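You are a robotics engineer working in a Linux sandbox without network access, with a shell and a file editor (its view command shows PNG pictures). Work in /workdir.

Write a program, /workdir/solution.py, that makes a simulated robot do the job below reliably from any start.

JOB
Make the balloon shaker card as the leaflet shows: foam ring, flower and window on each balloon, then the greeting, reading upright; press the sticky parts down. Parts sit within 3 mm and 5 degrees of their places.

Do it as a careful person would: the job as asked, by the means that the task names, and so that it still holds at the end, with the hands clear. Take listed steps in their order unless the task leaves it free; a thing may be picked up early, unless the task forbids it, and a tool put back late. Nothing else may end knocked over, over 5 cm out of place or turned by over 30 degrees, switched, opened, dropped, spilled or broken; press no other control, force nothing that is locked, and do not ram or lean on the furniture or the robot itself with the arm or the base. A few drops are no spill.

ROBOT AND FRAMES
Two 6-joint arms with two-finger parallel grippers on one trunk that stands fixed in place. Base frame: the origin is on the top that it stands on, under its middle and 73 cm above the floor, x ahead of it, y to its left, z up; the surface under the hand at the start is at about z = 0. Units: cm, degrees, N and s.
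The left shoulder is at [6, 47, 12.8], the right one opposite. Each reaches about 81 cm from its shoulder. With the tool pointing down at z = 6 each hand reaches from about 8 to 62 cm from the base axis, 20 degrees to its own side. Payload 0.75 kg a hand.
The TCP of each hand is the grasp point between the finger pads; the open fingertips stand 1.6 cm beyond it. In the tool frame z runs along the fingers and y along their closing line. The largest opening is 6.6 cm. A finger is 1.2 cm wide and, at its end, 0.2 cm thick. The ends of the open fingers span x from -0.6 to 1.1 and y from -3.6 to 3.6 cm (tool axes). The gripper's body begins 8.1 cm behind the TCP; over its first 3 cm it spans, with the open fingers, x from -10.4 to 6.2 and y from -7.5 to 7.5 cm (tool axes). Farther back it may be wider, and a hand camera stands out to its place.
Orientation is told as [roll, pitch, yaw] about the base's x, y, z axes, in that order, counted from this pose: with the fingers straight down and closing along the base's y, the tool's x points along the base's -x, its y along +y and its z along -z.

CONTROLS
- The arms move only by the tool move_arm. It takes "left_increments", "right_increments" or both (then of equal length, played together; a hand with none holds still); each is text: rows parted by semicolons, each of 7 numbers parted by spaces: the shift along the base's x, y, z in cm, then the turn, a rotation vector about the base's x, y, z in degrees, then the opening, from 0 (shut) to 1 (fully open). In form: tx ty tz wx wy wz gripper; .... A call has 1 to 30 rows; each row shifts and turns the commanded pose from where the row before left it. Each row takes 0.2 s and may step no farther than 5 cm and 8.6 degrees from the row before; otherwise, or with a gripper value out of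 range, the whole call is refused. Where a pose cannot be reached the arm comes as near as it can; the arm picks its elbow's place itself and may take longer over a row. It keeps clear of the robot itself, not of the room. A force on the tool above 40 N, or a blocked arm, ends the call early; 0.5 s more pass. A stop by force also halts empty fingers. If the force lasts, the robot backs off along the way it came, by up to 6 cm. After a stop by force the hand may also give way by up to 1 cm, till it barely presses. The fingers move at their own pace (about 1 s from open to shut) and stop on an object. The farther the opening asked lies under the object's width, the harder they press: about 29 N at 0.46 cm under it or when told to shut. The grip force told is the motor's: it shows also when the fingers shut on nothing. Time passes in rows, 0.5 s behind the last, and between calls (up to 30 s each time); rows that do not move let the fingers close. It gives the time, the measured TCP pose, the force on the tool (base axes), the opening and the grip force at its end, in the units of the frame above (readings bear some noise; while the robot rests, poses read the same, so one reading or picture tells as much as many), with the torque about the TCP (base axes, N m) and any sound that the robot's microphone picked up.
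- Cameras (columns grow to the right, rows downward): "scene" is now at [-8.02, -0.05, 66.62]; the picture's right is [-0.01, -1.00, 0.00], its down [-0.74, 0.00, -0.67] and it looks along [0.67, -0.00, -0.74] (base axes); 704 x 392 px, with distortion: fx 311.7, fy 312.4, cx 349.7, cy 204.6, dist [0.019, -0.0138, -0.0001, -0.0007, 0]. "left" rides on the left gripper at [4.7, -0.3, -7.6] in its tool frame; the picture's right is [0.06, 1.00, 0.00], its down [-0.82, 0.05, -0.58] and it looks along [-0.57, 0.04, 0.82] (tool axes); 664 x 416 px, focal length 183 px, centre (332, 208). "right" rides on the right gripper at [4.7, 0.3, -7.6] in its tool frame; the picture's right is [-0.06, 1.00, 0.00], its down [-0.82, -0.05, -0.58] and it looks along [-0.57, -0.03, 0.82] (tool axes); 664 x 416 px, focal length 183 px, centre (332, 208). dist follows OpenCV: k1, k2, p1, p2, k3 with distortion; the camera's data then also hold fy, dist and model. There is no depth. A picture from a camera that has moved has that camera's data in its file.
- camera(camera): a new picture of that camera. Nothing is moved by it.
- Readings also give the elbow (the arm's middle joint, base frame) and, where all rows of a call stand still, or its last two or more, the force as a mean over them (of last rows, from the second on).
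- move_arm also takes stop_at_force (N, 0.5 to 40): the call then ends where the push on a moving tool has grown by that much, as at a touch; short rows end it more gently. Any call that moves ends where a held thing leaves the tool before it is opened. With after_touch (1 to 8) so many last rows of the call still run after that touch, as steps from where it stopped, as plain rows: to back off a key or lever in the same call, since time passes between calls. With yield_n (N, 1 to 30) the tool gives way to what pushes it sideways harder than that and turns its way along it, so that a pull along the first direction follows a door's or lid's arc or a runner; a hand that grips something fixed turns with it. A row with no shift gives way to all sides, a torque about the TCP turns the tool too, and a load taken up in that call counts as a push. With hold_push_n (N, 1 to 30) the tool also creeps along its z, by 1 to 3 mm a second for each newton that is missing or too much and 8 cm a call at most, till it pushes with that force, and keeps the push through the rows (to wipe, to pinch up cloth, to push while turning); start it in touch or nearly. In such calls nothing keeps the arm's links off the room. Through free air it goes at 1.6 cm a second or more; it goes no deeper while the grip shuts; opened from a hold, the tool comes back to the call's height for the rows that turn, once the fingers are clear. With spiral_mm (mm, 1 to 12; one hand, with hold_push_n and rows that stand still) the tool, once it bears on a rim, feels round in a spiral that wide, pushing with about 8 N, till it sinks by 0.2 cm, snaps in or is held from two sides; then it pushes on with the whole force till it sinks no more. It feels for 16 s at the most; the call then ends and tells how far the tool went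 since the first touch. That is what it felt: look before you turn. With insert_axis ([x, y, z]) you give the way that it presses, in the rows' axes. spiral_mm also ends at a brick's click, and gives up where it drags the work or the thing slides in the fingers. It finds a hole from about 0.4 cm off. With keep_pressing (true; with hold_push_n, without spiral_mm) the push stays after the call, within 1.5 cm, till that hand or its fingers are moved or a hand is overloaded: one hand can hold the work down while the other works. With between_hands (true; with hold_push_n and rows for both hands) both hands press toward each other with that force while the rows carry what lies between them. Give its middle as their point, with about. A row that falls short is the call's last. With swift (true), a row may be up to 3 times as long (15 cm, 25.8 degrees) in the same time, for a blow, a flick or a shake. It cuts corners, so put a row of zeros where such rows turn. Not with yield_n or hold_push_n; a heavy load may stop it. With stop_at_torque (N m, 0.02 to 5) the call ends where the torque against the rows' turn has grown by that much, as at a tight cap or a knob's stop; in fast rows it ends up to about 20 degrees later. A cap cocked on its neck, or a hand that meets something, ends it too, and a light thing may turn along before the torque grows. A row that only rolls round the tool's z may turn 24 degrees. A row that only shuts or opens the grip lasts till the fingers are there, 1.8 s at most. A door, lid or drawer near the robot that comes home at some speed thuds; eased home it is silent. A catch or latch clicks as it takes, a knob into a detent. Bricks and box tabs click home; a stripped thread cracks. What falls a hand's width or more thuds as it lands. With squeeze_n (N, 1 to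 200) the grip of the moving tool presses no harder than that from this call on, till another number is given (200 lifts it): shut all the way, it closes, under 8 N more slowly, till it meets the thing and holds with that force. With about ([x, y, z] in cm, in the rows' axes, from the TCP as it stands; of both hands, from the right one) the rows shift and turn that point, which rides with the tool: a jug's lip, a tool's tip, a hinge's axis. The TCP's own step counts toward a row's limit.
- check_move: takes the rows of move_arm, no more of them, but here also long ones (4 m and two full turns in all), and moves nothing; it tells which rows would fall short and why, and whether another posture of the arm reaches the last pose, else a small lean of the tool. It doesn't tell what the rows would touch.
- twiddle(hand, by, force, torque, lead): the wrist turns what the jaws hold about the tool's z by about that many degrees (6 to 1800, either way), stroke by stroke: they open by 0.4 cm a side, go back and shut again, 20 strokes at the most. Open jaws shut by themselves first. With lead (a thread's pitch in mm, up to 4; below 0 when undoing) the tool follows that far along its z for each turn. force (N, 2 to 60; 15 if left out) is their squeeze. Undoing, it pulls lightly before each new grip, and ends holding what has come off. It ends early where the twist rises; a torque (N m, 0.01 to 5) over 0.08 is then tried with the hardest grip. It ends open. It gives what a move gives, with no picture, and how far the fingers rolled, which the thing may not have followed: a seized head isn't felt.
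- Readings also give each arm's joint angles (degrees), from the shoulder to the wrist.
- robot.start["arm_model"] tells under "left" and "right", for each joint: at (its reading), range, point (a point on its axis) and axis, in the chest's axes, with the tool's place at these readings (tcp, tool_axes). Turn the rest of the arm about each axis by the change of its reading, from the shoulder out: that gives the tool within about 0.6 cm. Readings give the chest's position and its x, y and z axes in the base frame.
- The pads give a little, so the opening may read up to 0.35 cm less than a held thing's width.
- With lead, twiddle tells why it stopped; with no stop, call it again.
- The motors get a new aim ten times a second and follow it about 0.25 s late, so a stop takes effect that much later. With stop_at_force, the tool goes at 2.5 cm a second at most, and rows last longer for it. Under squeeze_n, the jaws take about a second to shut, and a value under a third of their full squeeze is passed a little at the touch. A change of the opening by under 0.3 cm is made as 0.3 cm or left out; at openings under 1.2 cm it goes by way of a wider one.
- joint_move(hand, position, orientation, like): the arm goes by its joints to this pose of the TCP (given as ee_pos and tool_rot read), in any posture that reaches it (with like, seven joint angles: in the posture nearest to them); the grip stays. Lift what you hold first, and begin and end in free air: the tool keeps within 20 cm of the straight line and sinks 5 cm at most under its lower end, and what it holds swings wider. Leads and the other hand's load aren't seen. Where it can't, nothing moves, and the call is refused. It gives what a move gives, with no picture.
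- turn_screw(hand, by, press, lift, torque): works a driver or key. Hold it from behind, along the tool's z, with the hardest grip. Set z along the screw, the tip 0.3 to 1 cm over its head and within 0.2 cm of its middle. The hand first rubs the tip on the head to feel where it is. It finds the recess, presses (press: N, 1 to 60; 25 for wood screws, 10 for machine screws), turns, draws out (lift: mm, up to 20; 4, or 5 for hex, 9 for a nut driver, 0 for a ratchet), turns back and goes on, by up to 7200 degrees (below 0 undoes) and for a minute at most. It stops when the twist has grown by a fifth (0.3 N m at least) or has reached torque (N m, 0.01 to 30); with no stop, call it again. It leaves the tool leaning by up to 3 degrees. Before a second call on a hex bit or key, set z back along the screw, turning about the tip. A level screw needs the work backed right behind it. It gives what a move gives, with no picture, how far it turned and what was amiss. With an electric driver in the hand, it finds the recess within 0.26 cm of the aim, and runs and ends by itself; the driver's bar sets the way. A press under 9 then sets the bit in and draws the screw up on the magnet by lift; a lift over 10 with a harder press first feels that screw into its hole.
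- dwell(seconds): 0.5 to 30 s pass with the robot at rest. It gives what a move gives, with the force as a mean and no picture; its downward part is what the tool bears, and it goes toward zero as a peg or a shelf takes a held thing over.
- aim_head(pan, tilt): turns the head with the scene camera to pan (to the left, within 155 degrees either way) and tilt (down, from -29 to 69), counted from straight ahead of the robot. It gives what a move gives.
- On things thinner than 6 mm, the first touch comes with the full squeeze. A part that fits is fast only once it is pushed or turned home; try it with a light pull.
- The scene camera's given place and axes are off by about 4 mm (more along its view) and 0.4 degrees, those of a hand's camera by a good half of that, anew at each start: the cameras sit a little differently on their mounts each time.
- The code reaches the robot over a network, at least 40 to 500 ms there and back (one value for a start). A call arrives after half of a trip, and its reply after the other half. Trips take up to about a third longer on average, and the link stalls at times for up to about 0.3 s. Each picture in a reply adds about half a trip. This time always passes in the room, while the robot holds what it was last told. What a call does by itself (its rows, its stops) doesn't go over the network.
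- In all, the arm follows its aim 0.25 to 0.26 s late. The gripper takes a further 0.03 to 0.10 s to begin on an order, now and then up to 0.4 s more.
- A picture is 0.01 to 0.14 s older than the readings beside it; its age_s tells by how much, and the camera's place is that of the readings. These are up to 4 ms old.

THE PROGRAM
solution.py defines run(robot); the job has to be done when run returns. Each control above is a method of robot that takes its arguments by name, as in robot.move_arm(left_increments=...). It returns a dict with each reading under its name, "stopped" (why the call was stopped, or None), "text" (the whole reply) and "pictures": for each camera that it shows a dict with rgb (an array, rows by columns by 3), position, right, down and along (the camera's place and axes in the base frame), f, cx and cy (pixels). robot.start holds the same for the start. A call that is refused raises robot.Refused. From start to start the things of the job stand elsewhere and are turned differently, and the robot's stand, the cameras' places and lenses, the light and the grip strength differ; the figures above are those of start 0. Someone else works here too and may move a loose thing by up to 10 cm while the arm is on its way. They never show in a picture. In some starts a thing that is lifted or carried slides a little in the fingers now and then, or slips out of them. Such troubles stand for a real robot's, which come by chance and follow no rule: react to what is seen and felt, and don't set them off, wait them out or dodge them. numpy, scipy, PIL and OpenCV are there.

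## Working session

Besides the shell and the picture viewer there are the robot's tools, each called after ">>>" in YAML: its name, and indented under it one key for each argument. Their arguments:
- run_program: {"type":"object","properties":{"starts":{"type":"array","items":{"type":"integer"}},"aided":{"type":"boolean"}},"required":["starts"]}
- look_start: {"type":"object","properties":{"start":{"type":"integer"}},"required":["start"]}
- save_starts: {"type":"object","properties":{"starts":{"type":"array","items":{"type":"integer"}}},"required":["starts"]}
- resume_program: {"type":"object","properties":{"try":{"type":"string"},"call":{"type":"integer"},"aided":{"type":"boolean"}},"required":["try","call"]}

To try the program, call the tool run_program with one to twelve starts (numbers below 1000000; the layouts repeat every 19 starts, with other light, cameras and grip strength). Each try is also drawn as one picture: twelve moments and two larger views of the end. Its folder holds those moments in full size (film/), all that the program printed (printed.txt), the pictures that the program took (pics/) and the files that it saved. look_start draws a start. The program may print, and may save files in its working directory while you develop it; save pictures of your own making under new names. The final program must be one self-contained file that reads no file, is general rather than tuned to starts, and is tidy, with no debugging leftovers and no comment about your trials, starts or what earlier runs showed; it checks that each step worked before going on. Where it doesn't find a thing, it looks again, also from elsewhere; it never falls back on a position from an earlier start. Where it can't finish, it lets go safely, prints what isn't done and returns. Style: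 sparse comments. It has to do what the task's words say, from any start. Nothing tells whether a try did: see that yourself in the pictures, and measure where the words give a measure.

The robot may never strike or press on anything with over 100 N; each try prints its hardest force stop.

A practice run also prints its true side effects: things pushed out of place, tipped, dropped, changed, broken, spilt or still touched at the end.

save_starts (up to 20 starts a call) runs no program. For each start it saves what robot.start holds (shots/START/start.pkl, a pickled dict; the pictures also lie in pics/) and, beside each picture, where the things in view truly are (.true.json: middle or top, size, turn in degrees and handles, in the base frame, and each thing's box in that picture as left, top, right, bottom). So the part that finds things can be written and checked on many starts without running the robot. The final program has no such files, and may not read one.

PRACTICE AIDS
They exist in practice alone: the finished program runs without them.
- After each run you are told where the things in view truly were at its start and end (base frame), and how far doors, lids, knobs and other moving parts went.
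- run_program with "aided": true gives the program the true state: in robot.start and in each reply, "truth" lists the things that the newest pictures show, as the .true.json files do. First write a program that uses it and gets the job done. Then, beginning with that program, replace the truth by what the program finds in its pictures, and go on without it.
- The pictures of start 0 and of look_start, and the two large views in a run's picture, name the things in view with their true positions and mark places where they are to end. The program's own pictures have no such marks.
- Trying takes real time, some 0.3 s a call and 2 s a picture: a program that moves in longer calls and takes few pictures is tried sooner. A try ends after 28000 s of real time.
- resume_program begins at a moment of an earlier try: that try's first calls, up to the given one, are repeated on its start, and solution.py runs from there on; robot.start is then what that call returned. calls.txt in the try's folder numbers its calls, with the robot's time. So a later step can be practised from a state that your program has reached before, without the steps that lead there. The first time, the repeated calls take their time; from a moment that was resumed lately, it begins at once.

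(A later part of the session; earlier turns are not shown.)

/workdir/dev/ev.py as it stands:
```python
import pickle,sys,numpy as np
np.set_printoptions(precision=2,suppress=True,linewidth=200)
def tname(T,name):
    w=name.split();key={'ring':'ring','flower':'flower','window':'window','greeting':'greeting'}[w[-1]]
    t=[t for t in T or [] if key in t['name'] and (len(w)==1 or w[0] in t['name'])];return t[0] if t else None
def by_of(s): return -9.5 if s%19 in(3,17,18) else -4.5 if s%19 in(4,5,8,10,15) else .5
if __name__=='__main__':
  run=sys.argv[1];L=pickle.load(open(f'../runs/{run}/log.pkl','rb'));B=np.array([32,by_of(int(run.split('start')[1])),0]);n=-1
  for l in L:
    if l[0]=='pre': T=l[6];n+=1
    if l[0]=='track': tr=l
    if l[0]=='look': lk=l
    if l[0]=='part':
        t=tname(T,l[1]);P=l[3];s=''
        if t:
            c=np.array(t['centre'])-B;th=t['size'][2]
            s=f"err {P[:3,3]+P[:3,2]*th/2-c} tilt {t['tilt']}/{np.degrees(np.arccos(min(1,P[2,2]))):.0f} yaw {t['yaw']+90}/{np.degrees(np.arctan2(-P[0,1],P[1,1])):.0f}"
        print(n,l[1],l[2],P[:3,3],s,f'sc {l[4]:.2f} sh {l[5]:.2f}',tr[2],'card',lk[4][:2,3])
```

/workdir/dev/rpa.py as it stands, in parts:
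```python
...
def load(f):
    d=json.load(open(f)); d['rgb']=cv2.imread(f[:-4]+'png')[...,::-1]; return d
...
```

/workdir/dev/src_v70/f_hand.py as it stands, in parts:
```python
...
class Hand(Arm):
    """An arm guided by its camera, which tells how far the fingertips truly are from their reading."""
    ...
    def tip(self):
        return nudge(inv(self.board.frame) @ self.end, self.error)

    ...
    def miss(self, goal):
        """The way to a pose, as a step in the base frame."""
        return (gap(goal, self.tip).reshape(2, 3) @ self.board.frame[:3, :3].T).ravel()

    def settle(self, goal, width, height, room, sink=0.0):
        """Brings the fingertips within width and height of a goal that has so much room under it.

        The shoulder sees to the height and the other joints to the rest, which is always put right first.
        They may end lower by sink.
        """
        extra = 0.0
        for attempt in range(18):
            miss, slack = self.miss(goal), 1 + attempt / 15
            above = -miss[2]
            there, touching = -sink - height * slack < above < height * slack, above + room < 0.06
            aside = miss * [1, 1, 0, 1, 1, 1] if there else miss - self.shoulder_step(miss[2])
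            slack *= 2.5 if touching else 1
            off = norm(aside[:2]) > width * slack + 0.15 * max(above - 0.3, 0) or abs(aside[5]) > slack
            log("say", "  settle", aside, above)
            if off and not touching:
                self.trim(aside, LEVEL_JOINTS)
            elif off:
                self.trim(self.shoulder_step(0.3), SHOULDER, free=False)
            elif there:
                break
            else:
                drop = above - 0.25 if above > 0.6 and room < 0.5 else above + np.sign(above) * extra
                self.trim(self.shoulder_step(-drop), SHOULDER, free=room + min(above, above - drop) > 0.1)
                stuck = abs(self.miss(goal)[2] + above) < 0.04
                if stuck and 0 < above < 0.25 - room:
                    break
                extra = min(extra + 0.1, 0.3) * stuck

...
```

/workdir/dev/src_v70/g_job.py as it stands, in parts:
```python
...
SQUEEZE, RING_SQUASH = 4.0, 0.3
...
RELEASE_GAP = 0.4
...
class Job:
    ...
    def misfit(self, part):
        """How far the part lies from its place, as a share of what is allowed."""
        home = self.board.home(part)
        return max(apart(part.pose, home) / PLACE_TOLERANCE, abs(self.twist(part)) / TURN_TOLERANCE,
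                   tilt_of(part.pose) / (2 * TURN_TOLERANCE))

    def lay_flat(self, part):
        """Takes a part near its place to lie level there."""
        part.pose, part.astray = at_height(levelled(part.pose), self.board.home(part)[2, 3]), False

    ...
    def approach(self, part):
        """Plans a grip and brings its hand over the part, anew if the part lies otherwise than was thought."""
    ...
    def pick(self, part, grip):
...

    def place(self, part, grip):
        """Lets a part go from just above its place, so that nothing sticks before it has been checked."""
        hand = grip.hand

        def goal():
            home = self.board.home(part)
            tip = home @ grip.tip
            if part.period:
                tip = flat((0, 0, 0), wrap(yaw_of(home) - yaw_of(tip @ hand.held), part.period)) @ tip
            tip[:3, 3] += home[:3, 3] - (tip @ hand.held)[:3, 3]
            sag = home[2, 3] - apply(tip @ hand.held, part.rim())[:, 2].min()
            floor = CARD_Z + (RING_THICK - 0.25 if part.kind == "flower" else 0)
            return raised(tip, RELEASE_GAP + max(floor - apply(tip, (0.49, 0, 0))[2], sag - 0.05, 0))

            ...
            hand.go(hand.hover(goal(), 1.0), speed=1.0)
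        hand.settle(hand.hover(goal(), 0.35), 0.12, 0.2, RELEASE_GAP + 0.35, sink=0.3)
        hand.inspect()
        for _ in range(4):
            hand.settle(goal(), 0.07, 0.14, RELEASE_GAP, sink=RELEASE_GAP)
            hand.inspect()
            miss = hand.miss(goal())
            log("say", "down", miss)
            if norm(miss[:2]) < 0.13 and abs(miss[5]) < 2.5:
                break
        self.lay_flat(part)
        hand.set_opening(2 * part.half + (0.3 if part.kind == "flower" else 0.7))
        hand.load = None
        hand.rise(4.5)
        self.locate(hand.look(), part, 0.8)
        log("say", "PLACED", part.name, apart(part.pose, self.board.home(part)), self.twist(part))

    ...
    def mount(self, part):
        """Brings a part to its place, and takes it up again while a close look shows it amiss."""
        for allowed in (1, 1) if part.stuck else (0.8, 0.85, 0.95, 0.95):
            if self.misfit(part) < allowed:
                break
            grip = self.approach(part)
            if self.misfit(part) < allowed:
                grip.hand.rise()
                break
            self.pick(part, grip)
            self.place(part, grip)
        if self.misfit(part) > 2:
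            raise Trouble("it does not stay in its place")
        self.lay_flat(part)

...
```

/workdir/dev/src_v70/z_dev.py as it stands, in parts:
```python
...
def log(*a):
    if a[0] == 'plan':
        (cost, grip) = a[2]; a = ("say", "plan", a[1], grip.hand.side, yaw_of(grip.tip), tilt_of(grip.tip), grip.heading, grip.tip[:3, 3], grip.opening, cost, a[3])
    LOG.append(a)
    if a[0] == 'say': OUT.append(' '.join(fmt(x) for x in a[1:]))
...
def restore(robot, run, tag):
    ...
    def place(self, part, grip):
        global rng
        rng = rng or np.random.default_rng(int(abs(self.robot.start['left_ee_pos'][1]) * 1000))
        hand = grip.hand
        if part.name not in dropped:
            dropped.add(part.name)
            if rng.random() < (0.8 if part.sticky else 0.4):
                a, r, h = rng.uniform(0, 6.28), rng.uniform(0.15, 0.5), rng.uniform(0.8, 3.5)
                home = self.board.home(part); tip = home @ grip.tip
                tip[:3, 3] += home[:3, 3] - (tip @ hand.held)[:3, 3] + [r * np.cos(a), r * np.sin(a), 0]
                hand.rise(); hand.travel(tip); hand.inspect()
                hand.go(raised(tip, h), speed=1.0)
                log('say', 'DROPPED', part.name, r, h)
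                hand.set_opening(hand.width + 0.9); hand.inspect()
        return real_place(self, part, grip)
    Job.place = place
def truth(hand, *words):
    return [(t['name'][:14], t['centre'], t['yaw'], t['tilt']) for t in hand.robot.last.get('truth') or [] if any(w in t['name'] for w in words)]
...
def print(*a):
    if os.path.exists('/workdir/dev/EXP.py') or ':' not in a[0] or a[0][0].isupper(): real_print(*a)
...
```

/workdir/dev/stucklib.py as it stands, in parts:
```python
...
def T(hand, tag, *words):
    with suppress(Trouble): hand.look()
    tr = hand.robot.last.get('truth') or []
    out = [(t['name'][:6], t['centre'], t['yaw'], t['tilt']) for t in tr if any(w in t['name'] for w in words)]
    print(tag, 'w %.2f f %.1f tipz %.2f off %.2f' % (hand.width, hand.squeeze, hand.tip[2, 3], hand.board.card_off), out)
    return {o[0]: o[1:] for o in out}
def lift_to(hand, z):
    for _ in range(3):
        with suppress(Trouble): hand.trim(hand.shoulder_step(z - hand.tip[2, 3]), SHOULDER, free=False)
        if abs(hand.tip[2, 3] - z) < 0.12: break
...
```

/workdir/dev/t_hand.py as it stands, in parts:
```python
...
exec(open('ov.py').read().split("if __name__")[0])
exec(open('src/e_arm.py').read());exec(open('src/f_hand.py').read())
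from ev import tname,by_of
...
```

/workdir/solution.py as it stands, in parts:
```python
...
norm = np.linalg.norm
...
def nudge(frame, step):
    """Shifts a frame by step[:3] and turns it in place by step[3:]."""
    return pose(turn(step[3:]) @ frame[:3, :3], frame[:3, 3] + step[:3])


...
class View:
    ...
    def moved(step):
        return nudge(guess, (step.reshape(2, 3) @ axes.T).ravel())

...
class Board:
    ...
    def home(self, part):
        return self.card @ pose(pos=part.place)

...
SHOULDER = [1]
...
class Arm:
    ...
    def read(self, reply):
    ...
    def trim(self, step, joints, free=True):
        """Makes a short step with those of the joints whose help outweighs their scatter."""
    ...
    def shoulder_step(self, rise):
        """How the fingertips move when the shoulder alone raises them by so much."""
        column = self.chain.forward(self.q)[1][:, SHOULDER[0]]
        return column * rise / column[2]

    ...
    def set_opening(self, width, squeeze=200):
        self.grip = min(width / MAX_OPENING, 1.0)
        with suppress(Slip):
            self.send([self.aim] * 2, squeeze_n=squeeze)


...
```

```bash
cd /workdir/dev; python3 - <<'E'
import re
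def sub(f,a,b):
    s=open(f).read(); assert s.count(a)==1,(a,s.count(a)); open(f,'w').write(s.replace(a,b))
sub('src/f_hand.py','''        They may end lower by sink.
''','''        They may end lower by sink, and stay where they are if they touch down within it.
''')
sub('src/f_hand.py','''            elif off:
                self.trim(self.shoulder_step(0.3), SHOULDER, free=False)
''','''            elif off and not (there and sink):
                self.trim(self.shoulder_step(0.3), SHOULDER, free=False)
''')
sub('src/g_job.py','''    def lay_flat(self, part):''','''    def compromise(self, part):
        """Half the offset of a window that lies on its ring, since the ring may come along when it is moved."""
        offset = (part.pose - self.board.home(part))[:3, 3] * [1, 1, 0]
        return offset / 2 * (part.kind == "window" and norm(offset) < 0.5)

    def lay_flat(self, part):''')
sub('src/g_job.py','''    def place(self, part, grip):
        """Lets a part go from just above its place, so that nothing sticks before it has been checked."""
''','''    def place(self, part, grip, offset):
        """Lets a part go from just above its place, so that nothing sticks before it has been checked."""
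''')
sub('src/g_job.py','''            tip[:3, 3] += home[:3, 3] - (tip @ hand.held)[:3, 3]
''','''            tip[:3, 3] += home[:3, 3] + offset - (tip @ hand.held)[:3, 3]
''')
sub('src/g_job.py','''            if norm(miss[:2]) < 0.13 and abs(miss[5]) < 2.5:
                break
''','''            landed = miss[2] > RELEASE_GAP - 0.1
            if (norm(miss[:2]) < 0.13 and abs(miss[5]) < 2.5) or (landed and part.sticky and self.misfit(part) < 0.75):
                break
            if landed:
                offset = self.compromise(part)
                hand.trim(hand.shoulder_step(RELEASE_GAP), SHOULDER, free=False)
''')
sub('src/g_job.py','(0.8, 0.85, 0.95, 0.95)','(0.85, 0.9, 0.95, 0.95)')
sub('src/g_job.py','''            self.pick(part, grip)
            self.place(part, grip)
''','''            offset = self.compromise(part)
            self.pick(part, grip)
            self.place(part, grip, offset)
''')
sub('src/z_dev.py','def place(self, part, grip):','def place(self, part, grip, offset):')
sub('src/z_dev.py','return real_place(self, part, grip)','return real_place(self, part, grip, offset)')
sub('src/z_dev.py','def truth(hand','''if os.path.exists('/workdir/dev/TOUCH.txt'):
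    real_settle = Hand.settle
    touched = set()
    def settle(self, goal, width, height, room, sink=0.0):
        global rng
        rng = rng or np.random.default_rng(int(abs(self.robot.start['left_ee_pos'][1]) * 1000))
        part = self.load
        if sink == RELEASE_GAP and part.name not in touched:
            touched.add(part.name)
            if rng.random() < {'window': 1, 'flower': 0.3}.get(part.kind, 0.5):
                a, r = rng.uniform(0, 6.28), rng.uniform(0.05, 0.25)
                real_settle(self, nudge(goal, np.r_[r * np.cos(a), r * np.sin(a), 0, 0, 0, 0]), width, height, room, sink)
                log('say', 'DROPPED', 'touch', part.name, r)
                for _ in range(3):
                    if self.miss(goal)[2] < 0.33: self.trim(self.shoulder_step(self.miss(goal)[2] - 0.55), SHOULDER, free=False)
                return
        return real_settle(self, goal, width, height, room, sink)
    Hand.settle = settle
def truth(hand''')
E
touch TOUCH.txt; ./clean.sh; python3 lint.py; awk 'length>120' ../solution.py; cat src/[a-z]_*.py > ../solution.py; python3 -c "compile(open('../solution.py').read(),'s','exec')"; ls *.txt *.off
```

```text
AMISS.off
ARG.txt
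DROP.off
EXP.off
QUEUE.txt
TOUCH.txt
```

>>> run_program:
  starts: [501,502,503,504,505,506]
  aided: true

```text
start 501: the program ran to its end; ended at 1461 s after 630 calls; force stops 0; side effects: none; picture: runs/071_start501/film.png
truly, at the start (base frame, cm): large sticky foam ring middle [33.5, 15.5, 2.9], turned -90.0 degrees; gold flower charm middle [25.5, 31.0, 2.8], turned -90.0 degrees; pink balloon window middle [33.5, -23.0, 2.7], turned -90.0 degrees; medium sticky foam ring middle [25.5, -14.5, 2.9], turned -90.0 degrees; purple flower charm middle [33.5, -30.0, 2.8], turned -90.0 degrees; teal balloon window middle [33.5, 24.0, 2.7], turned -90.0 degrees; small sticky foam ring middle [25.5, 23.0, 2.9], turned -90.0 degrees; red flower charm middle [33.5, 31.0, 2.8], turned -90.0 degrees; orange balloon window middle [33.5, -14.5, 2.7], turned -90.0 degrees; blue greeting strip middle [25.5, -25.7, 2.8], turned -90.0 degrees; printed balloon card middle [29.2, 0.5, 1.8], turned -90.0 degrees; shaker card board middle [32.0, 0.5, 1.4], turned -90.0 degrees; shaker card leaflet middle [59.3, 6.3, 13.3], turned -91.0 degrees
truly, at the end (base frame, cm): large sticky foam ring middle [31.2, 4.5, 2.1], turned -91.0 degrees; gold flower charm middle [30.8, 4.4, 2.3], turned -89.0 degrees; pink balloon window middle [31.1, 4.7, 2.5], turned -87.0 degrees; medium sticky foam ring middle [32.1, -1.6, 2.3], turned -91.0 degrees; purple flower charm middle [31.9, -1.3, 2.2], turned -91.0 degrees; teal balloon window middle [32.1, -1.6, 2.6], turned -90.0 degrees; small sticky foam ring middle [30.2, -6.5, 2.4], turned -90.0 degrees; red flower charm middle [30.2, -6.4, 2.3], turned -92.0 degrees; orange balloon window middle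 [30.2, -6.5, 2.7], turned -89.0 degrees; blue greeting strip middle [24.8, -1.1, 2.2], turned -91.0 degrees; yellow t-shirt middle [33.5, 51.6, 2.8], its own corners (two of the hem, then the upper outer ends) [[39.8, 49.8, 0.2], [36.9, 58.5, 0.2], [33.9, 61.2, 0.1], [37.9, 43.4, 0.1]], the middle of its top edge [23.5, 53.7, 0.2], 21% lying open
Not in place: gold flower, purple flower, red flower

start 502: the program ran to its end; ended at 1003 s after 440 calls; force stops 0; side effects: none; picture: runs/071_start502/film.png
truly, at the start (base frame, cm): large sticky foam ring middle [33.5, 10.5, 2.9], turned -90.0 degrees; gold flower charm middle [25.5, 26.0, 2.8], turned -90.0 degrees; pink balloon window middle [33.5, -28.0, 2.7], turned -90.0 degrees; medium sticky foam ring middle [25.5, -19.5, 2.9], turned -90.0 degrees; purple flower charm middle [33.5, -35.0, 2.8], turned -90.0 degrees; teal balloon window middle [33.5, 19.0, 2.7], turned -90.0 degrees; small sticky foam ring middle [25.5, 18.0, 2.9], turned -90.0 degrees; red flower charm middle [33.5, 26.0, 2.8], turned -90.0 degrees; orange balloon window middle [33.5, -19.5, 2.7], turned -90.0 degrees; blue greeting strip middle [25.5, -30.7, 2.8], turned -90.0 degrees; printed balloon card middle [29.2, -4.5, 1.8], turned -90.0 degrees; shaker card board middle [32.0, -4.5, 1.4], turned -90.0 degrees; shaker card leaflet middle [59.0, -6.6, 13.3], turned -97.0 degrees
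truly, at the end (base frame, cm): large sticky foam ring middle [31.2, 0.9, 2.1], turned -90.0 degrees; gold flower charm middle [31.2, 0.9, 2.0], turned -90.0 degrees; pink balloon window middle [31.2, 0.8, 2.4], turned -89.0 degrees; medium sticky foam ring middle [32.0, -5.3, 2.1], turned -90.0 degrees; purple flower charm middle [32.1, -5.2, 2.0], turned -91.0 degrees; teal balloon window middle [32.0, -5.2, 2.4], turned -90.0 degrees; small sticky foam ring middle [30.8, -10.3, 2.1], turned -90.0 degrees; red flower charm middle [30.7, -10.4, 2.0], turned -90.0 degrees; orange balloon window middle [30.7, -10.4, 2.4], turned -90.0 degrees; blue greeting strip middle [24.9, -4.5, 2.0], turned -90.0 degrees; yellow t-shirt middle [33.5, 46.6, 2.8], its own corners (two of the hem, then the upper outer ends) [[39.8, 44.8, 0.2], [36.9, 53.5, 0.2], [33.9, 56.2, 0.1], [37.9, 38.4, 0.1]], the middle of its top edge [23.5, 48.7, 0.2], 21% lying open; printed balloon card middle [29.2, -4.5, 1.8], turned -90.0 degrees; shaker card board middle [32.0, -4.5, 1.4], turned -90.0 degrees
The card is finished.

start 503: the program ran to its end; ended at 1082 s after 442 calls; force stops 0; side effects: none; picture: runs/071_start503/film.png
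truly, at the start (base frame, cm): large sticky foam ring middle [33.5, 15.5, 2.9], turned -90.0 degrees; gold flower charm middle [25.5, 31.0, 2.8], turned -90.0 degrees; pink balloon window middle [33.5, -23.0, 2.7], turned -90.0 degrees; medium sticky foam ring middle [25.5, -14.5, 2.9], turned -90.0 degrees; purple flower charm middle [33.5, -30.0, 2.8], turned -90.0 degrees; teal balloon window middle [33.5, 24.0, 2.7], turned -90.0 degrees; small sticky foam ring middle [25.5, 23.0, 2.9], turned -90.0 degrees; red flower charm middle [33.5, 31.0, 2.8], turned -90.0 degrees; orange balloon window middle [33.5, -14.5, 2.7], turned -90.0 degrees; blue greeting strip middle [25.5, -25.7, 2.8], turned -90.0 degrees; printed balloon card middle [29.2, 0.5, 1.8], turned -90.0 degrees; shaker card board middle [32.0, 0.5, 1.4], turned -90.0 degrees; shaker card leaflet middle [59.8, 0.5, 13.3], turned -85.0 degrees
truly, at the end (base frame, cm): large sticky foam ring middle [31.1, 5.8, 2.1], turned -90.0 degrees; gold flower charm middle [31.1, 5.9, 2.0], turned -90.0 degrees; pink balloon window middle [31.2, 5.9, 2.4], turned -89.0 degrees; medium sticky foam ring middle [32.0, -0.2, 2.1], turned -90.0 degrees; purple flower charm middle [32.1, -0.2, 2.0], turned -91.0 degrees; teal balloon window middle [32.0, -0.2, 2.4], turned -90.0 degrees; small sticky foam ring middle [30.6, -5.4, 2.1], turned -91.0 degrees; red flower charm middle [30.6, -5.2, 2.0], turned -91.0 degrees; orange balloon window middle [30.6, -5.3, 2.4], turned -90.0 degrees; blue greeting strip middle [24.6, 0.5, 2.0], turned -90.0 degrees; yellow t-shirt middle [33.5, 51.6, 2.8], its own corners (two of the hem, then the upper outer ends) [[39.8, 49.8, 0.2], [36.9, 58.5, 0.2], [33.9, 61.2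, 0.1], [37.9, 43.4, 0.1]], the middle of its top edge [23.5, 53.7, 0.2], 21% lying open
The card is finished.

start 504: the program ran to its end; ended at 1224 s after 481 calls; force stops 0; side effects: none; picture: runs/071_start504/film.png
truly, at the start (base frame, cm): large sticky foam ring middle [33.5, 10.5, 2.9], turned -90.0 degrees; gold flower charm middle [25.5, 26.0, 2.8], turned -90.0 degrees; pink balloon window middle [33.5, -28.0, 2.7], turned -90.0 degrees; medium sticky foam ring middle [25.5, -19.5, 2.9], turned -90.0 degrees; purple flower charm middle [33.5, -35.0, 2.8], turned -90.0 degrees; teal balloon window middle [33.5, 19.0, 2.7], turned -90.0 degrees; small sticky foam ring middle [25.5, 18.0, 2.9], turned -90.0 degrees; red flower charm middle [33.5, 26.0, 2.8], turned -90.0 degrees; orange balloon window middle [33.5, -19.5, 2.7], turned -90.0 degrees; blue greeting strip middle [25.5, -30.7, 2.8], turned -90.0 degrees; printed balloon card middle [29.2, -4.5, 1.8], turned -90.0 degrees; shaker card board middle [32.0, -4.5, 1.4], turned -90.0 degrees; shaker card leaflet middle [60.1, 2.3, 13.3], turned -93.0 degrees
truly, at the end (base frame, cm): large sticky foam ring middle [31.2, 0.8, 2.1], turned -90.0 degrees; gold flower charm middle [31.2, 0.8, 2.0], turned -90.0 degrees; pink balloon window middle [31.2, 0.8, 2.4], turned -89.0 degrees; medium sticky foam ring middle [32.0, -5.2, 2.1], turned -89.0 degrees; purple flower charm middle [32.1, -5.2, 2.0], turned -90.0 degrees; teal balloon window middle [32.2, -5.2, 2.4], turned -91.0 degrees; small sticky foam ring middle [30.5, -10.3, 2.1], turned -90.0 degrees; red flower charm middle [30.7, -10.3, 2.0], turned -90.0 degrees; orange balloon window middle [30.8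, -10.4, 2.4], turned -89.0 degrees; blue greeting strip middle [24.7, -4.6, 2.0], turned -90.0 degrees; yellow t-shirt middle [33.5, 46.6, 2.8], its own corners (two of the hem, then the upper outer ends) [[39.8, 44.8, 0.2], [36.9, 53.5, 0.2], [33.9, 56.2, 0.1], [37.9, 38.4, 0.1]], the middle of its top edge [23.5, 48.7, 0.2], 21% lying open; printed balloon card middle [29.2, -4.5, 1.8], turned -90.0 degrees; shaker card board middle [32.0, -4.5, 1.4], turned -90.0 degrees
The card is finished.

start 505: the program ran to its end; ended at 1066 s after 460 calls; force stops 0; side effects: none; picture: runs/071_start505/film.png
truly, at the start (base frame, cm): large sticky foam ring middle [33.5, 15.5, 2.9], turned -90.0 degrees; gold flower charm middle [25.5, 31.0, 2.8], turned -90.0 degrees; pink balloon window middle [33.5, -23.0, 2.7], turned -90.0 degrees; medium sticky foam ring middle [25.5, -14.5, 2.9], turned -90.0 degrees; purple flower charm middle [33.5, -30.0, 2.8], turned -90.0 degrees; teal balloon window middle [33.5, 24.0, 2.7], turned -90.0 degrees; small sticky foam ring middle [25.5, 23.0, 2.9], turned -90.0 degrees; red flower charm middle [33.5, 31.0, 2.8], turned -90.0 degrees; orange balloon window middle [33.5, -14.5, 2.7], turned -90.0 degrees; blue greeting strip middle [25.5, -25.7, 2.8], turned -90.0 degrees; printed balloon card middle [29.2, 0.5, 1.8], turned -90.0 degrees; shaker card board middle [32.0, 0.5, 1.4], turned -90.0 degrees; shaker card leaflet middle [59.3, -5.4, 13.3], turned -95.0 degrees
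truly, at the end (base frame, cm): large sticky foam ring middle [31.2, 5.8, 2.1], turned -90.0 degrees; gold flower charm middle [31.2, 5.9, 2.0], turned -90.0 degrees; pink balloon window middle [31.1, 5.6, 2.4], turned -90.0 degrees; medium sticky foam ring middle [32.0, -0.2, 2.1], turned -90.0 degrees; purple flower charm middle [32.1, -0.2, 2.0], turned -90.0 degrees; teal balloon window middle [32.1, -0.3, 2.4], turned -91.0 degrees; small sticky foam ring middle [30.5, -5.2, 2.1], turned -93.0 degrees; red flower charm middle [30.6, -5.4, 2.0], turned -89.0 degrees; orange balloon window middle [30.7, -5.3, 2.4], turned -89.0 degrees; blue greeting strip middle [24.7, 0.5, 2.0], turned -90.0 degrees; yellow t-shirt middle [33.5, 51.6, 2.8], its own corners (two of the hem, then the upper outer ends) [[39.8, 49.8, 0.2], [36.9, 58.5, 0.2], [33.9, 61.2, 0.1], [37.9, 43.4, 0.1]], the middle of its top edge [23.5, 53.7, 0.2], 21% lying open
The card is finished.

start 506: the program ran to its end; ended at 1009 s after 426 calls; force stops 0; side effects: none; picture: runs/071_start506/film.png
truly, at the start (base frame, cm): large sticky foam ring middle [33.5, 15.5, 2.9], turned -90.0 degrees; gold flower charm middle [25.5, 31.0, 2.8], turned -90.0 degrees; pink balloon window middle [33.5, -23.0, 2.7], turned -90.0 degrees; medium sticky foam ring middle [25.5, -14.5, 2.9], turned -90.0 degrees; purple flower charm middle [33.5, -30.0, 2.8], turned -90.0 degrees; teal balloon window middle [33.5, 24.0, 2.7], turned -90.0 degrees; small sticky foam ring middle [25.5, 23.0, 2.9], turned -90.0 degrees; red flower charm middle [33.5, 31.0, 2.8], turned -90.0 degrees; orange balloon window middle [33.5, -14.5, 2.7], turned -90.0 degrees; blue greeting strip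 middle [25.5, -25.7, 2.8], turned -90.0 degrees; printed balloon card middle [29.2, 0.5, 1.8], turned -90.0 degrees; shaker card board middle [32.0, 0.5, 1.4], turned -90.0 degrees; shaker card leaflet middle [59.0, -10.1, 13.3], turned -85.0 degrees; yellow t-shirt middle [33.5, 51.6, 2.8], its own corners (two of the hem, then the upper outer ends) [[39.8, 49.8, 0.2], [36.9, 58.5, 0.2], [33.9, 61.2, 0.1], [37.9, 43.4, 0.1]], the middle of its top edge [23.5, 53.7, 0.2], 21% lying open
truly, at the end (base frame, cm): large sticky foam ring middle [31.2, 5.9, 2.1], turned -90.0 degrees; gold flower charm middle [31.2, 5.9, 2.0], turned -90.0 degrees; pink balloon window middle [31.2, 6.0, 2.4], turned -90.0 degrees; medium sticky foam ring middle [32.3, -0.2, 2.1], turned -90.0 degrees; purple flower charm middle [32.2, -0.2, 2.0], turned -90.0 degrees; teal balloon window middle [32.2, -0.2, 2.4], turned -90.0 degrees; small sticky foam ring middle [30.6, -5.3, 2.1], turned -90.0 degrees; red flower charm middle [30.7, -5.3, 2.0], turned -91.0 degrees; orange balloon window middle [30.8, -5.3, 2.4], turned -89.0 degrees; blue greeting strip middle [24.6, 0.4, 2.0], turned -90.0 degrees; yellow t-shirt middle [33.5, 51.6, 2.8], its own corners (two of the hem, then the upper outer ends) [[39.8, 49.8, 0.2], [36.9, 58.5, 0.2], [33.9, 61.2, 0.1], [37.9, 43.4, 0.1]], the middle of its top edge [23.5, 53.7, 0.2], 21% lying open; shaker card leaflet middle [59.0, -10.1, 13.3], turned -85.0 degrees
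The card is finished.
```

```bash
cd /workdir/dev; python3 mvd.py 071_start501 071_start502 071_start503 071_start504 071_start505 071_start506 | cut -c1-170 | head -50; grep -v "settle\|survey\|^plan" ../runs/071_start501/say.txt | cut -c1-130 | head -70
```

```text
071_start501
  v 30 large ring [  0.1   0.    0.3 -90. ] -> [  0.    0.1   0.4 -90. ] == mount small ring 111 DROPPED
  v 31 CARD [29.1, 0.3, 2.1] -90.0 == mount small ring 111 down
  v 31 large ring [  0.    0.1   0.4 -90. ] -> [  0.1   0.    0.2 -90. ] == mount small ring 111 down
  v 32 CARD [29.0, 0.1, 2.1] -91.0 == mount small ring 111 down
  v 33 CARD [29.0, -0.2, 2.0] -91.0 == mount small ring 111 down
  v 82 small ring [ -0.1    0.03   0.4  -91.  ] -> [  0.1    0.05   0.4  -91.  ] == mount pink window 322 DROPPED
  v 82 gold flower [ -0.09   0.34   0.1  -91.  ] -> [ -0.08   0.37   0.3  -91.  ] == mount pink window 322 DROPPED
  v 83 gold flower [ -0.08   0.37   0.3  -91.  ] -> [ -0.28   0.47   0.7  -91.  ] == mount pink window 322 down
  v 84 gold flower [ -0.28   0.47   0.7  -91.  ] -> [ -0.08   0.27   0.7  -91.  ] == mount pink window 322 down
  v 85 gold flower [ -0.08   0.27   0.7  -91.  ] -> [ -0.18   0.27   0.3  -90.  ] == mount pink window 322 down
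  v 102 small ring [  0.     0.05   0.5  -91.  ] -> [ -0.2    0.15   0.4  -91.  ] == mount orange window 418 down
  v 109 medium ring [  0.13   0.     0.4  -92.  ] -> [  0.04  -0.15   0.4  -93.  ] == mount pink window 490 closed
  v 109 gold flower [ -0.08   0.37   0.3  -91.  ] -> [ -0.07   0.31   1.1  -91.  ] == mount pink window 490 closed
  v 109 teal window [  0.13   0.     0.7  -91.  ] -> [  0.04  -0.15   0.7  -92.  ] == mount pink window 490 closed
  v 110 gold flower [ -0.07   0.31   1.1  -91.  ] -> [ -0.17  -0.09   1.1  -91.  ] == mount pink window 490 peel
  v 111 gold flower [ -0.17  -0.09   1.1  -91.  ] -> [ -0.36  -0.15   0.8  -92.  ] == mount pink window 490 peel
  v 112 CARD [29.1, -0.8, 1.9] -91.0 == mount pink window 490 down
  v 112 small ring [ -0.09   0.09   0.4  -92.  ] -> [ -0.4    0.13   0.5  -90.  ] == mount pink window 490 down
  v 112 gold flower [ -0.36  -0.15   0.8  -92.  ] -> [ -0.39  -0.06   0.4  -89.  ] == mount pink window 490 down
  v 112 purple flower [  0.06   0.2    0.2  -93.  ] -> [ -0.09   0.25   0.3  -91.  ] == mount pink window 490 down
  v 112 red flower [  0.01   0.09   0.3  -93.  ] -> [ -0.4    0.13   0.4  -92.  ] == mount pink window 490 down
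  v 112 orange window [ -0.09   0.09   0.8  -91.  ] -> [ -0.4    0.13   0.8  -89.  ] == mount pink window 490 down
071_start502
071_start503
  v 63 large ring [  0.    0.    0.3 -90. ] -> [  0.    0.    0.5 -90. ] == mount pink window 239 DROPPED
  v 64 large ring [  0.    0.    0.5 -90. ] -> [  0.    0.    0.3 -90. ] == mount pink window 239 down
071_start504
071_start505
071_start506
== mount large ring 4
closed 5.33
DROPPED touch large ring 0.05
down [-0.08 -0.06  0.39 -0.45 -0.01 -0.01]
PLACED large ring 0.08 0.00
== press large ring 29
PRESS large ring 21.51
== mount medium ring 40
closed 4.54
down [-0.06  0.02 -0.   -0.04  0.39  0.18]
PLACED medium ring 0.08 0.00
== press medium ring 69
PRESS medium ring 17.97
== mount small ring 82
closed 3.74
TROUBLE small ring it has slipped from the fingers
== search small ring 105
search small ring [-3.48  6.42  5.53] 0.68 [-4.34 10.75  1.82]
== mount small ring 111
closed 3.80
peel False 0.00
DROPPED touch small ring 0.25
down [-0.1  -0.3   0.34 -0.69 -0.01 -0.31]
card offset [-0.15 -0.24  0.34 -0.85 -0.32 -0.14] [69.] [69]
down [-0.13 -0.26 -0.04  0.1  -0.26 -0.02]
card offset [-0.05 -0.2   0.32 -1.6  -0.15 -0.39] [69.] [69]
down [-0.14 -0.27 -0.09  0.68 -0.63 -0.05]
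card offset [-0.03 -0.21  0.3  -1.45 -0.81 -0.33] [69.] [68]
down [-0.13 -0.28 -0.08  0.77  0.29 -0.16]
card offset [-0.03 -0.03  0.2  -1.06 -0.2  -0.05] [82.] [80]
PLACED small ring 0.29 0.00
card offset [ 0.   -0.03  0.22 -0.94 -0.01 -0.16] [142.] [138]
closed 3.79
card offset [ 0.   -0.07  0.21 -1.09  0.2  -0.14] [116.] [110]
peel False 0.21
card offset [ 0.   -0.05  0.22 -1.03  0.04 -0.26] [128.] [127]
card offset [-0.   -0.06  0.21 -1.01  0.21 -0.17] [116.] [114]
card offset [-0.   -0.05  0.2  -1.01  0.15 -0.18] [114.] [113]
down [ 0.    0.01  0.05 -0.06  0.13 -0.09]
card offset [-0.01 -0.05  0.22 -0.92  0.03 -0.2 ] [131.] [129]
PLACED small ring 0.20 0.00
== press small ring 183
card offset [-0.   -0.06  0.21 -1.08  0.13 -0.14] [111.] [103]
PRESS small ring 19.89
card offset [-0.07 -0.12  0.22 -1.03 -0.03 -0.42] [150.] [147]
DONE small ring 0.16
card offset [-0.07 -0.12  0.22 -0.94  0.06 -0.41] [124.] [123]
DONE medium ring 0.34
card offset [-0.06 -0.1   0.23 -1.1  -0.05 -0.39] [150.] [150]
DONE large ring 0.47
== mount gold flower 210
closed 3.12
card offset [-0.06 -0.1   0.23 -1.14  0.11 -0.43] [125.] [124]
card offset [-0.09 -0.05  0.22 -1.29 -0.   -0.61] [114.] [112]
DROPPED touch gold flower 0.14
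card offset [-0.08 -0.1   0.19 -1.06  0.07 -0.55] [112.] [111]
down [ 0.17 -0.09  0.49 -0.57 -0.58 -0.16]
card offset [-0.08 -0.09  0.2  -1.09  0.15 -0.57] [112.] [111]
down [ 0.13 -0.12  0.44 -0.62 -0.45 -0.17]
card offset [-0.08 -0.1   0.21 -1.11  0.13 -0.53] [112.] [112]
down [ 0.12 -0.13  0.35 -0.66 -0.38  0.17]
card offset [-0.09 -0.06  0.21 -1.22  0.02 -0.61] [112.] [112]
down [ 0.05 -0.05  0.15 -0.25 -0.01  0.04]
card offset [-0.06 -0.1   0.23 -1.15  0.1  -0.43] [124.] [124]
PLACED gold flower 0.17 -0.10
== mount purple flower 244
closed 2.42
card offset [-0.08 -0.12  0.22 -0.97 -0.06 -0.36] [104.] [103]
card offset [-0.09 -0.12  0.21 -0.89 -0.13 -0.38] [82.] [79]
DROPPED touch purple flower 0.22
```

```bash
cd /workdir/dev; for s in 502 503 504 505 506; do echo "--- $s"; grep -v "settle\|survey\|^plan\|^closed\|^PRESS\|^==\|^DONE" ../runs/071_start$s/say.txt | cut -c1-100 | awk '/DROPPED/{p=1} p{printf "%s | ", $0} /PLACED/{if(p)print ""; p=0}' | sed 's/  */ /g; s/DROPPED touch//' | cut -c1-230; done
```

```text
--- 502
 medium ring 0.13 | down [ 0.12 0.09 0.35 0.42 -0.17 -0.03] | PLACED medium ring 0.16 0.00 | 
 small ring 0.09 | down [-0.12 -0.14 0.35 -0.09 -0.03 -0.06] | PLACED small ring 0.12 0.00 | 
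 purple flower 0.11 | down [-0.05 -0.14 0.49 -0.35 -0.06 -0.42] | down [ 0.04 -0. 0.05 -0.2 -0.09 0.55] | PLACED purple flower 0.04 0.36 | 
 pink window 0.20 | down [ 0.17 -0.14 0.09 -0.15 0.33 0.03] | down [-0.01 0.01 0.07 0.28 0.96 0.11] | PLACED pink window 0.02 0.00 | 
 teal window 0.10 | down [ 0.09 -0.03 0.39 0.2 -0.13 -0.17] | PLACED teal window 0.09 0.00 | 
 orange window 0.22 | down [ 0.19 0.06 -0. 0.19 -0.2 0.13] | down [-0.01 0.08 -0.03 0.2 0.48 -0.19] | PLACED orange window 0.07 0.00 | 
 greeting 0.22 | down [-0.15 -0.02 0.55 0.09 0.2 0.07] | PLACED greeting 0.19 0.50 | 
--- 503
 purple flower 0.24 | down [ 0.29 0.25 0.4 0.82 -1.01 0.58] | down [ 0.02 -0.03 0.27 -0.02 -0.34 -0.03] | PLACED purple flower 0.05 0.19 | 
 pink window 0.06 | down [-0.07 -0.09 0.3 -0.35 0.06 0.12] | PLACED pink window 0.11 0.00 | 
 teal window 0.06 | down [ 0.08 -0.1 0.35 -0.19 -0.34 -0.09] | PLACED teal window 0.10 0.00 | 
 orange window 0.12 | down [ 0.05 -0.03 0.31 0.12 0.1 0.07] | PLACED orange window 0.05 0.00 | 
 greeting 0.21 | down [ 0.19 -0.11 0.43 -0.03 -0.66 -0.03] | PLACED greeting 0.19 0.60 | 
--- 504
 medium ring 0.14 | down [ 0.19 0.13 0.5 0.2 -0.39 0.2 ] | down [ 0.08 -0.01 0. -0.19 0.04 0.17] | PLACED medium ring 0.08 0.00 | 
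 small ring 0.09 | down [ 0.06 -0.05 0.29 0.23 -0.78 -0.02] | PLACED small ring 0.15 0.00 | 
 pink window 0.22 | down [ 0.14 0.06 0.05 0.01 -0.65 0.05] | down [ 0.03 0.04 0.04 -0.05 -0.21 0.01] | PLACED pink window 0.05 0.00 | 
 teal window 0.18 | down [-0.24 0.13 0.08 0.51 0.43 -0.01] | down [-0.05 -0.02 0.08 0.25 -0.44 0.03] | PLACED teal window 0.14 0.00 | 
 orange window 0.07 | down [-0.04 0.06 0.03 0.41 -0.25 0.05] | PLACED orange window 0.12 0.00 | 
 greeting 0.06 | down [ 0.07 0.09 0.35 0.7 -0.32 0.06] | PLACED greeting 0.10 0.10 | 
--- 505
 small ring 0.22 | down [ 0.17 -0.12 0.41 -0.45 -1.09 -0.04] | PLACED small ring 0.23 0.00 | 
 pink window 0.14 | down [0.02 0.19 0.38 0.74 0.14 0.1 ] | PLACED pink window 0.18 0.00 | 
 teal window 0.24 | down [-0.27 0.01 0.06 0.09 0.44 -0.45] | down [-0.05 -0.01 0.2 0.07 -0.11 0.18] | PLACED teal window 0.06 0.00 | 
 orange window 0.07 | down [-0.05 -0.04 0.23 0.04 -0.04 -0.02] | PLACED orange window 0.04 0.00 | 
--- 506
 large ring 0.22 | down [-0.06 -0.15 0.38 -0.35 -0.03 0.33] | PLACED large ring 0.13 0.00 | 
 medium ring 0.24 | down [-0.19 -0.04 0.43 0.25 0.14 -0.05] | PLACED medium ring 0.20 0.00 | 
 gold flower 0.21 | down [-0.15 -0.19 0.45 -0.52 -0.37 0.1 ] | down [-0.17 -0.17 0.39 -0.49 -0.26 0.05] | down [-0.03 0.01 0.33 0.01 -0.59 0.04] | PLACED gold flower 0.06 0.05 | 
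 pink window 0.17 | down [-0.04 -0.17 0.31 -0.76 -0.04 -0.01] | PLACED pink window 0.17 0.00 | 
 teal window 0.13 | card offset [-0.01 0.03 0.06 -0.25 0.09 0.01] [90.] [90] | down [-0.13 -0.01 0.29 -0.09 0.21 0.17] | PLACED teal window 0.15 0.00 | 
 orange window 0.12 | down [-0.11 -0.01 0.14 -0.03 0.07 -0.16] | PLACED orange window 0.17 0.00 | 
 greeting 0.13 | down [ 0.14 0.1 0.61 0.78 -0.19 0.37] | PLACED greeting 0.15 0.41 | 
```

```bash
cd /workdir/dev; cat > tw.py <<'E'
import pickle,numpy as np,sys
np.set_printoptions(precision=2,suppress=True,linewidth=200)
from ev import tname
class U(pickle.Unpickler):
    def find_class(s,m,n):
        try: return super().find_class(m,n)
        except Exception: return type(n,(),{})
RING={'pink':'large','teal':'medium','orange':'small'}
run=sys.argv[1]; L=U(open(f'../runs/{run}/log.pkl','rb')).load()
for name in sys.argv[2:]:
    on=False; print('=====',run,name)
    for l in L:
        if l[0]=='say' and l[1]=='DROPPED' and l[3]==name: on=True
        if not on: continue
        if l[0]=='move':
            r=l[3]; s=l[1]; T=r.get('truth')
            print('  move z %.2f'%r[s+'_ee_pos'][2],'F',r.get(s+'_mean force',r[s+'_wrist_force']),'w',r[s+'_gripper_width'],r['stopped'])
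        if l[0]=='pre':
            print('  look',[(t['name'][:6],t['centre'],t['tilt']) for t in (tname(l[6],name),tname(l[6],RING[name.split()[0]]+' ring'),*[t for t in l[6] if 'printed' in t['name']]) if t])
        if l[0]=='look': print('    tip',l[2][:3,3])
        if l[0]=='part': print('    est',l[3][:3,3],'%.2f'%l[5])
        if l[0]=='say' and l[1]=='down': print('    down',l[2][:3])
        if l[0]=='say' and l[1]=='PLACED': break
E
python3 tw.py 071_start502 "pink window" "orange window"; python3 tw.py 071_start503 "pink window";  python3 tw.py 071_start504 "teal window"
```

```text
===== 071_start502 pink window
  move z 4.23 F [2.6, 4.4, 2.1] w 5.71 None
  move z 4.22 F [-2.7, -7.0, 1.5] w 5.71 None
  move z 4.22 F [-0.4, -3.1, 3.0] w 5.71 None
  look [('pink b', [31.0, 1.0, 2.6], 0), ('large ', [31.2, 0.9, 2.1], 0), ('printe', [29.2, -4.5, 1.8], 0)]
    tip [-1.02  5.47  2.33]
    est [-1.01  5.45  2.61] 0.85
    down [ 0.17 -0.14  0.09]
  move z 4.18 F [4.9, 11.6, 6.0] w 5.71 None
  move z 4.27 F [-4.8, -8.1, 0.3] w 5.71 None
  look [('pink b', [31.2, 0.8, 2.7], 1), ('large ', [31.2, 0.9, 2.1], 0), ('printe', [29.2, -4.5, 1.8], 0)]
    tip [-0.84  5.32  2.36]
    est [-0.82  5.31  2.63] 0.82
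    down [-0.01  0.01  0.07]
  move z 4.28 F [-6.37, -11.02, -1.43] w 6.53 None
  move z 6.16 F [4.2, 8.2, 1.1] w 6.53 None
  look [('pink b', [31.2, 0.8, 2.4], 0), ('large ', [31.2, 0.9, 2.1], 0), ('printe', [29.2, -4.5, 1.8], 0)]
    tip [-0.71  5.31  4.28]
    est [-0.8   5.32  2.3 ] 0.99
===== 071_start502 orange window
  move z 4.14 F [-2.1, -2.5, 4.3] w 4.12 None
  move z 4.16 F [-1.4, -1.1, 3.2] w 4.12 None
  move z 4.14 F [2.5, 4.3, 10.0] w 4.12 None
  look [('orange', [30.5, -10.4, 2.7], 0), ('small ', [30.8, -10.3, 2.1], 0), ('printe', [29.2, -4.5, 1.8], 0)]
    tip [-1.56 -5.97  2.34]
    est [-1.51 -5.88  2.7 ] 0.85
    down [ 0.19  0.06 -0.  ]
  move z 4.16 F [0.4, 1.1, 4.3] w 4.12 None
  move z 4.14 F [-0.2, -2.5, 1.2] w 4.12 None
  look [('orange', [30.7, -10.4, 2.7], 1), ('small ', [30.8, -10.2, 2.1], 0), ('printe', [29.2, -4.5, 1.8], 0)]
    tip [-1.34 -5.96  2.34]
    est [-1.29 -5.88  2.73] 0.85
    down [-0.01  0.08 -0.03]
  move z 4.12 F [0.81, 2.1, 2.44] w 4.93 None
  move z 6.23 F [3.5, 5.7, 0.2] w 4.93 None
  look [('orange', [30.7, -10.4, 2.4], 0), ('small ', [30.8, -10.2, 2.1], 0), ('printe', [29.2, -4.5, 1.8], 0)]
    tip [-1.26 -5.95  4.42]
    est [-1.27 -5.86  2.3 ] 0.77
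===== 071_start503 pink window
  move z 3.69 F [-6.9, -14.6, -3.8] w 5.7 None
  move z 3.77 F [-4.0, -6.9, 0.0] w 5.7 None
  move z 3.48 F [9.0, 16.6, 6.7] w 5.7 None
  look [('pink b', [31.3, 5.9, 2.7], 3), ('large ', [31.2, 5.8, 2.3], 3), ('printe', [29.2, 0.5, 1.8], 0)]
    tip [-0.7   5.56  1.97]
    est [-0.73  5.42  2.59] 0.77
    down [-0.07 -0.09  0.3 ]
  move z 3.51 F [2.05, 6.51, 2.18] w 6.48 None
  move z 5.49 F [7.3, 14.8, 1.3] w 6.51 None
  look [('pink b', [31.3, 5.9, 2.4], 0), ('large ', [31.2, 5.8, 2.1], 0), ('printe', [29.2, 0.5, 1.8], 0)]
    tip [-1.04  5.49  3.98]
    est [-0.73  5.42  2.3 ] 0.82
===== 071_start504 teal window
  move z 4.32 F [8.5, -15.4, 7.7] w 4.93 None
  move z 4.35 F [-7.2, 15.9, -2.2] w 4.93 None
  move z 4.31 F [8.5, -18.7, 9.5] w 4.93 None
  look [('teal b', [32.4, -5.3, 2.7], 1), ('medium', [32.1, -5.2, 2.1], 0), ('printe', [29.2, -4.5, 1.7], 0)]
    tip [ 0.42 -0.98  2.4 ]
    est [ 0.37 -0.86  2.62] 0.98
    down [-0.24  0.13  0.08]
  move z 4.34 F [1.2, -2.6, 3.0] w 4.93 None
  move z 4.31 F [4.6, -6.2, 4.4] w 4.93 None
  move z 4.30 F [-4.1, 8.1, -0.3] w 4.93 None
  look [('teal b', [32.2, -5.2, 2.7], 1), ('medium', [32.1, -5.2, 2.1], 0), ('printe', [29.2, -4.5, 1.8], 0)]
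    tip [ 0.21 -0.84  2.39]
    est [ 0.16 -0.72  2.62] 0.98
    down [-0.05 -0.02  0.08]
  move z 4.29 F [-1.92, 4.28, 0.85] w 5.72 None
  move z 6.12 F [-3.7, 6.6, -3.3] w 5.72 None
  look [('teal b', [32.2, -5.2, 2.4], 0), ('medium', [32.0, -5.2, 2.1], 0), ('printe', [29.2, -4.5, 1.8], 0)]
    tip [ 0.02 -0.86  4.2 ]
    est [ 0.19 -0.72  2.3 ] 0.97
```

```bash
cd /workdir/dev; python3 - <<'E'
def sub(f,a,b):
    s=open(f).read(); assert s.count(a)==1,(a,s.count(a)); open(f,'w').write(s.replace(a,b))
sub('src/g_job.py','''            landed = miss[2] > RELEASE_GAP - 0.1
            if (norm(miss[:2]) < 0.13 and abs(miss[5]) < 2.5) or (landed and part.sticky and self.misfit(part) < 0.75):
                break
            if landed:
                offset = self.compromise(part)
                hand.trim''','''            landed = miss[2] > RELEASE_GAP - 0.08
            # Lifting a sticky part that has touched down would pull at what lies under it.
            if (norm(miss[:2]) < 0.13 and abs(miss[5]) < 2.5) or (landed and part.sticky):
                break
            if landed:
                hand.trim''')
sub('src/g_job.py','''    def place(self, part, grip, offset):
        """Lets a part go from just above its place, so that nothing sticks before it has been checked."""
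''','''    def place(self, part, grip, offset):
        """Lets a part go from just above its place plus offset, so that nothing sticks before it is checked."""
''')
E
mv TOUCH.txt TOUCH.off; grep "^==" ../runs/071_start503/say.txt | head -4;  grep "^==" ../runs/071_start505/say.txt | head -4
cat > EXP.py <<'E'
exec(open('/workdir/dev/stucklib.py').read())
run, tag, name = eval(open('/workdir/dev/ARG.txt').read())
job = restore(robot, run, tag)
P = {p.name: p for p in job.board.parts}
part = P[name]; W = (name[:4], 'printed')
grip = job.approach(part); hand = grip.hand
hand.settle(grip.on(part), 0.06, 0.09, 0.15); T(hand, 'down', *W)
hand.set_opening(2 * part.half - RING_SQUASH, SQUEEZE); T(hand, 'closed', *W)
z = hand.tip[2, 3]
for dz in (0.3, 0.6):
    lift_to(hand, z + dz); T(hand, f'lift {dz}', *W)
hand.set_opening(2 * part.half - 0.7, 8)
for dz in (0.6, 1.0):
    lift_to(hand, z + dz); T(hand, f'firm lift {dz}', *W)
E
cat src/[a-z]_*.py > ../solution.py
```

```text
== mount large ring 4
== press large ring 30
== mount medium ring 40
== press medium ring 72
== mount large ring 4
== press large ring 27
== mount medium ring 38
== search medium ring 59
```

```bash
cd /workdir/dev; echo "'071_start503','mount medium ring 40','large ring'" > ARG.txt
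```

```text
(no output)
```

>>> resume_program:
  try: "071_start503"
  call: 40
  aided: true

```text
start 503: the program ran to its end; ended at 136 s after 25 calls; force stops 0; side effects: sc ring large is still touched; picture: runs/072_start503/film.png
truly, at the start (base frame, cm): large sticky foam ring middle [33.5, 15.5, 2.9], turned -90.0 degrees; gold flower charm middle [25.5, 31.0, 2.8], turned -90.0 degrees; pink balloon window middle [33.5, -23.0, 2.7], turned -90.0 degrees; medium sticky foam ring middle [25.5, -14.5, 2.9], turned -90.0 degrees; purple flower charm middle [33.5, -30.0, 2.8], turned -90.0 degrees; teal balloon window middle [33.5, 24.0, 2.7], turned -90.0 degrees; small sticky foam ring middle [25.5, 23.0, 2.9], turned -90.0 degrees; red flower charm middle [33.5, 31.0, 2.8], turned -90.0 degrees; orange balloon window middle [33.5, -14.5, 2.7], turned -90.0 degrees; blue greeting strip middle [25.5, -25.7, 2.8], turned -90.0 degrees; printed balloon card middle [29.2, 0.5, 1.8], turned -90.0 degrees; shaker card board middle [32.0, 0.5, 1.4], turned -90.0 degrees; shaker card leaflet middle [59.8, 0.5, 13.3], turned -85.0 degrees
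truly, at the end (base frame, cm): large sticky foam ring middle [31.3, 5.7, 3.1], turned -90.0 degrees; gold flower charm middle [25.5, 31.0, 2.8], turned -90.0 degrees; pink balloon window middle [33.5, -23.0, 2.7], turned -90.0 degrees; medium sticky foam ring middle [25.5, -14.5, 2.9], turned -90.0 degrees; purple flower charm middle [33.5, -30.0, 2.8], turned -90.0 degrees; teal balloon window middle [33.5, 24.0, 2.7], turned -90.0 degrees; small sticky foam ring middle [25.5, 23.0, 2.9], turned -90.0 degrees; red flower charm middle [33.5, 31.0, 2.8], turned -90.0 degrees; orange balloon window middle [33.5, -14.5, 2.7], turned -90.0 degrees; blue greeting strip middle [25.5, -25.7, 2.8], turned -90.0 degrees; shaker card board middle [32.0, 0.5, 1.4], turned -90.0 degrees; printed balloon card middle [29.2, 0.5, 1.8], turned -90.0 degrees; shaker card leaflet middle [59.8, 0.5, 13.3], turned -85.0 degrees
down w 6.59 f 0.0 tipz 1.87 off 0.00 [('large ', [31.2, 5.8, 2.1], -90.0, 0), ('printe', [29.2, 0.5, 1.8], -90.0, 0)]
closed w 5.29 f 2.0 tipz 1.87 off 0.00 [('large ', [31.2, 5.8, 2.1], -90.0, 0), ('printe', [29.2, 0.5, 1.8], -90.0, 0)]
lift 0.3 w 5.29 f 1.2 tipz 2.11 off 0.00 [('large ', [31.2, 5.8, 2.3], -91.0, 0), ('printe', [29.2, 0.5, 1.8], -90.0, 0)]
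lift 0.6 w 5.29 f 1.6 tipz 2.36 off 0.00 [('large ', [31.2, 5.8, 2.6], -90.0, 1), ('printe', [29.2, 0.5, 1.8], -90.0, 0)]
firm lift 0.6 w 4.94 f 4.1 tipz 2.51 off 0.00 [('large ', [31.2, 5.8, 2.7], -90.0, 1), ('printe', [29.2, 0.5, 1.8], -90.0, 0)]
firm lift 1.0 w 4.94 f 4.4 tipz 2.90 off 0.00 [('large ', [31.3, 5.7, 3.1], -90.0, 1), ('printe', [29.2, 0.5, 1.8], -90.0, 0)]
```

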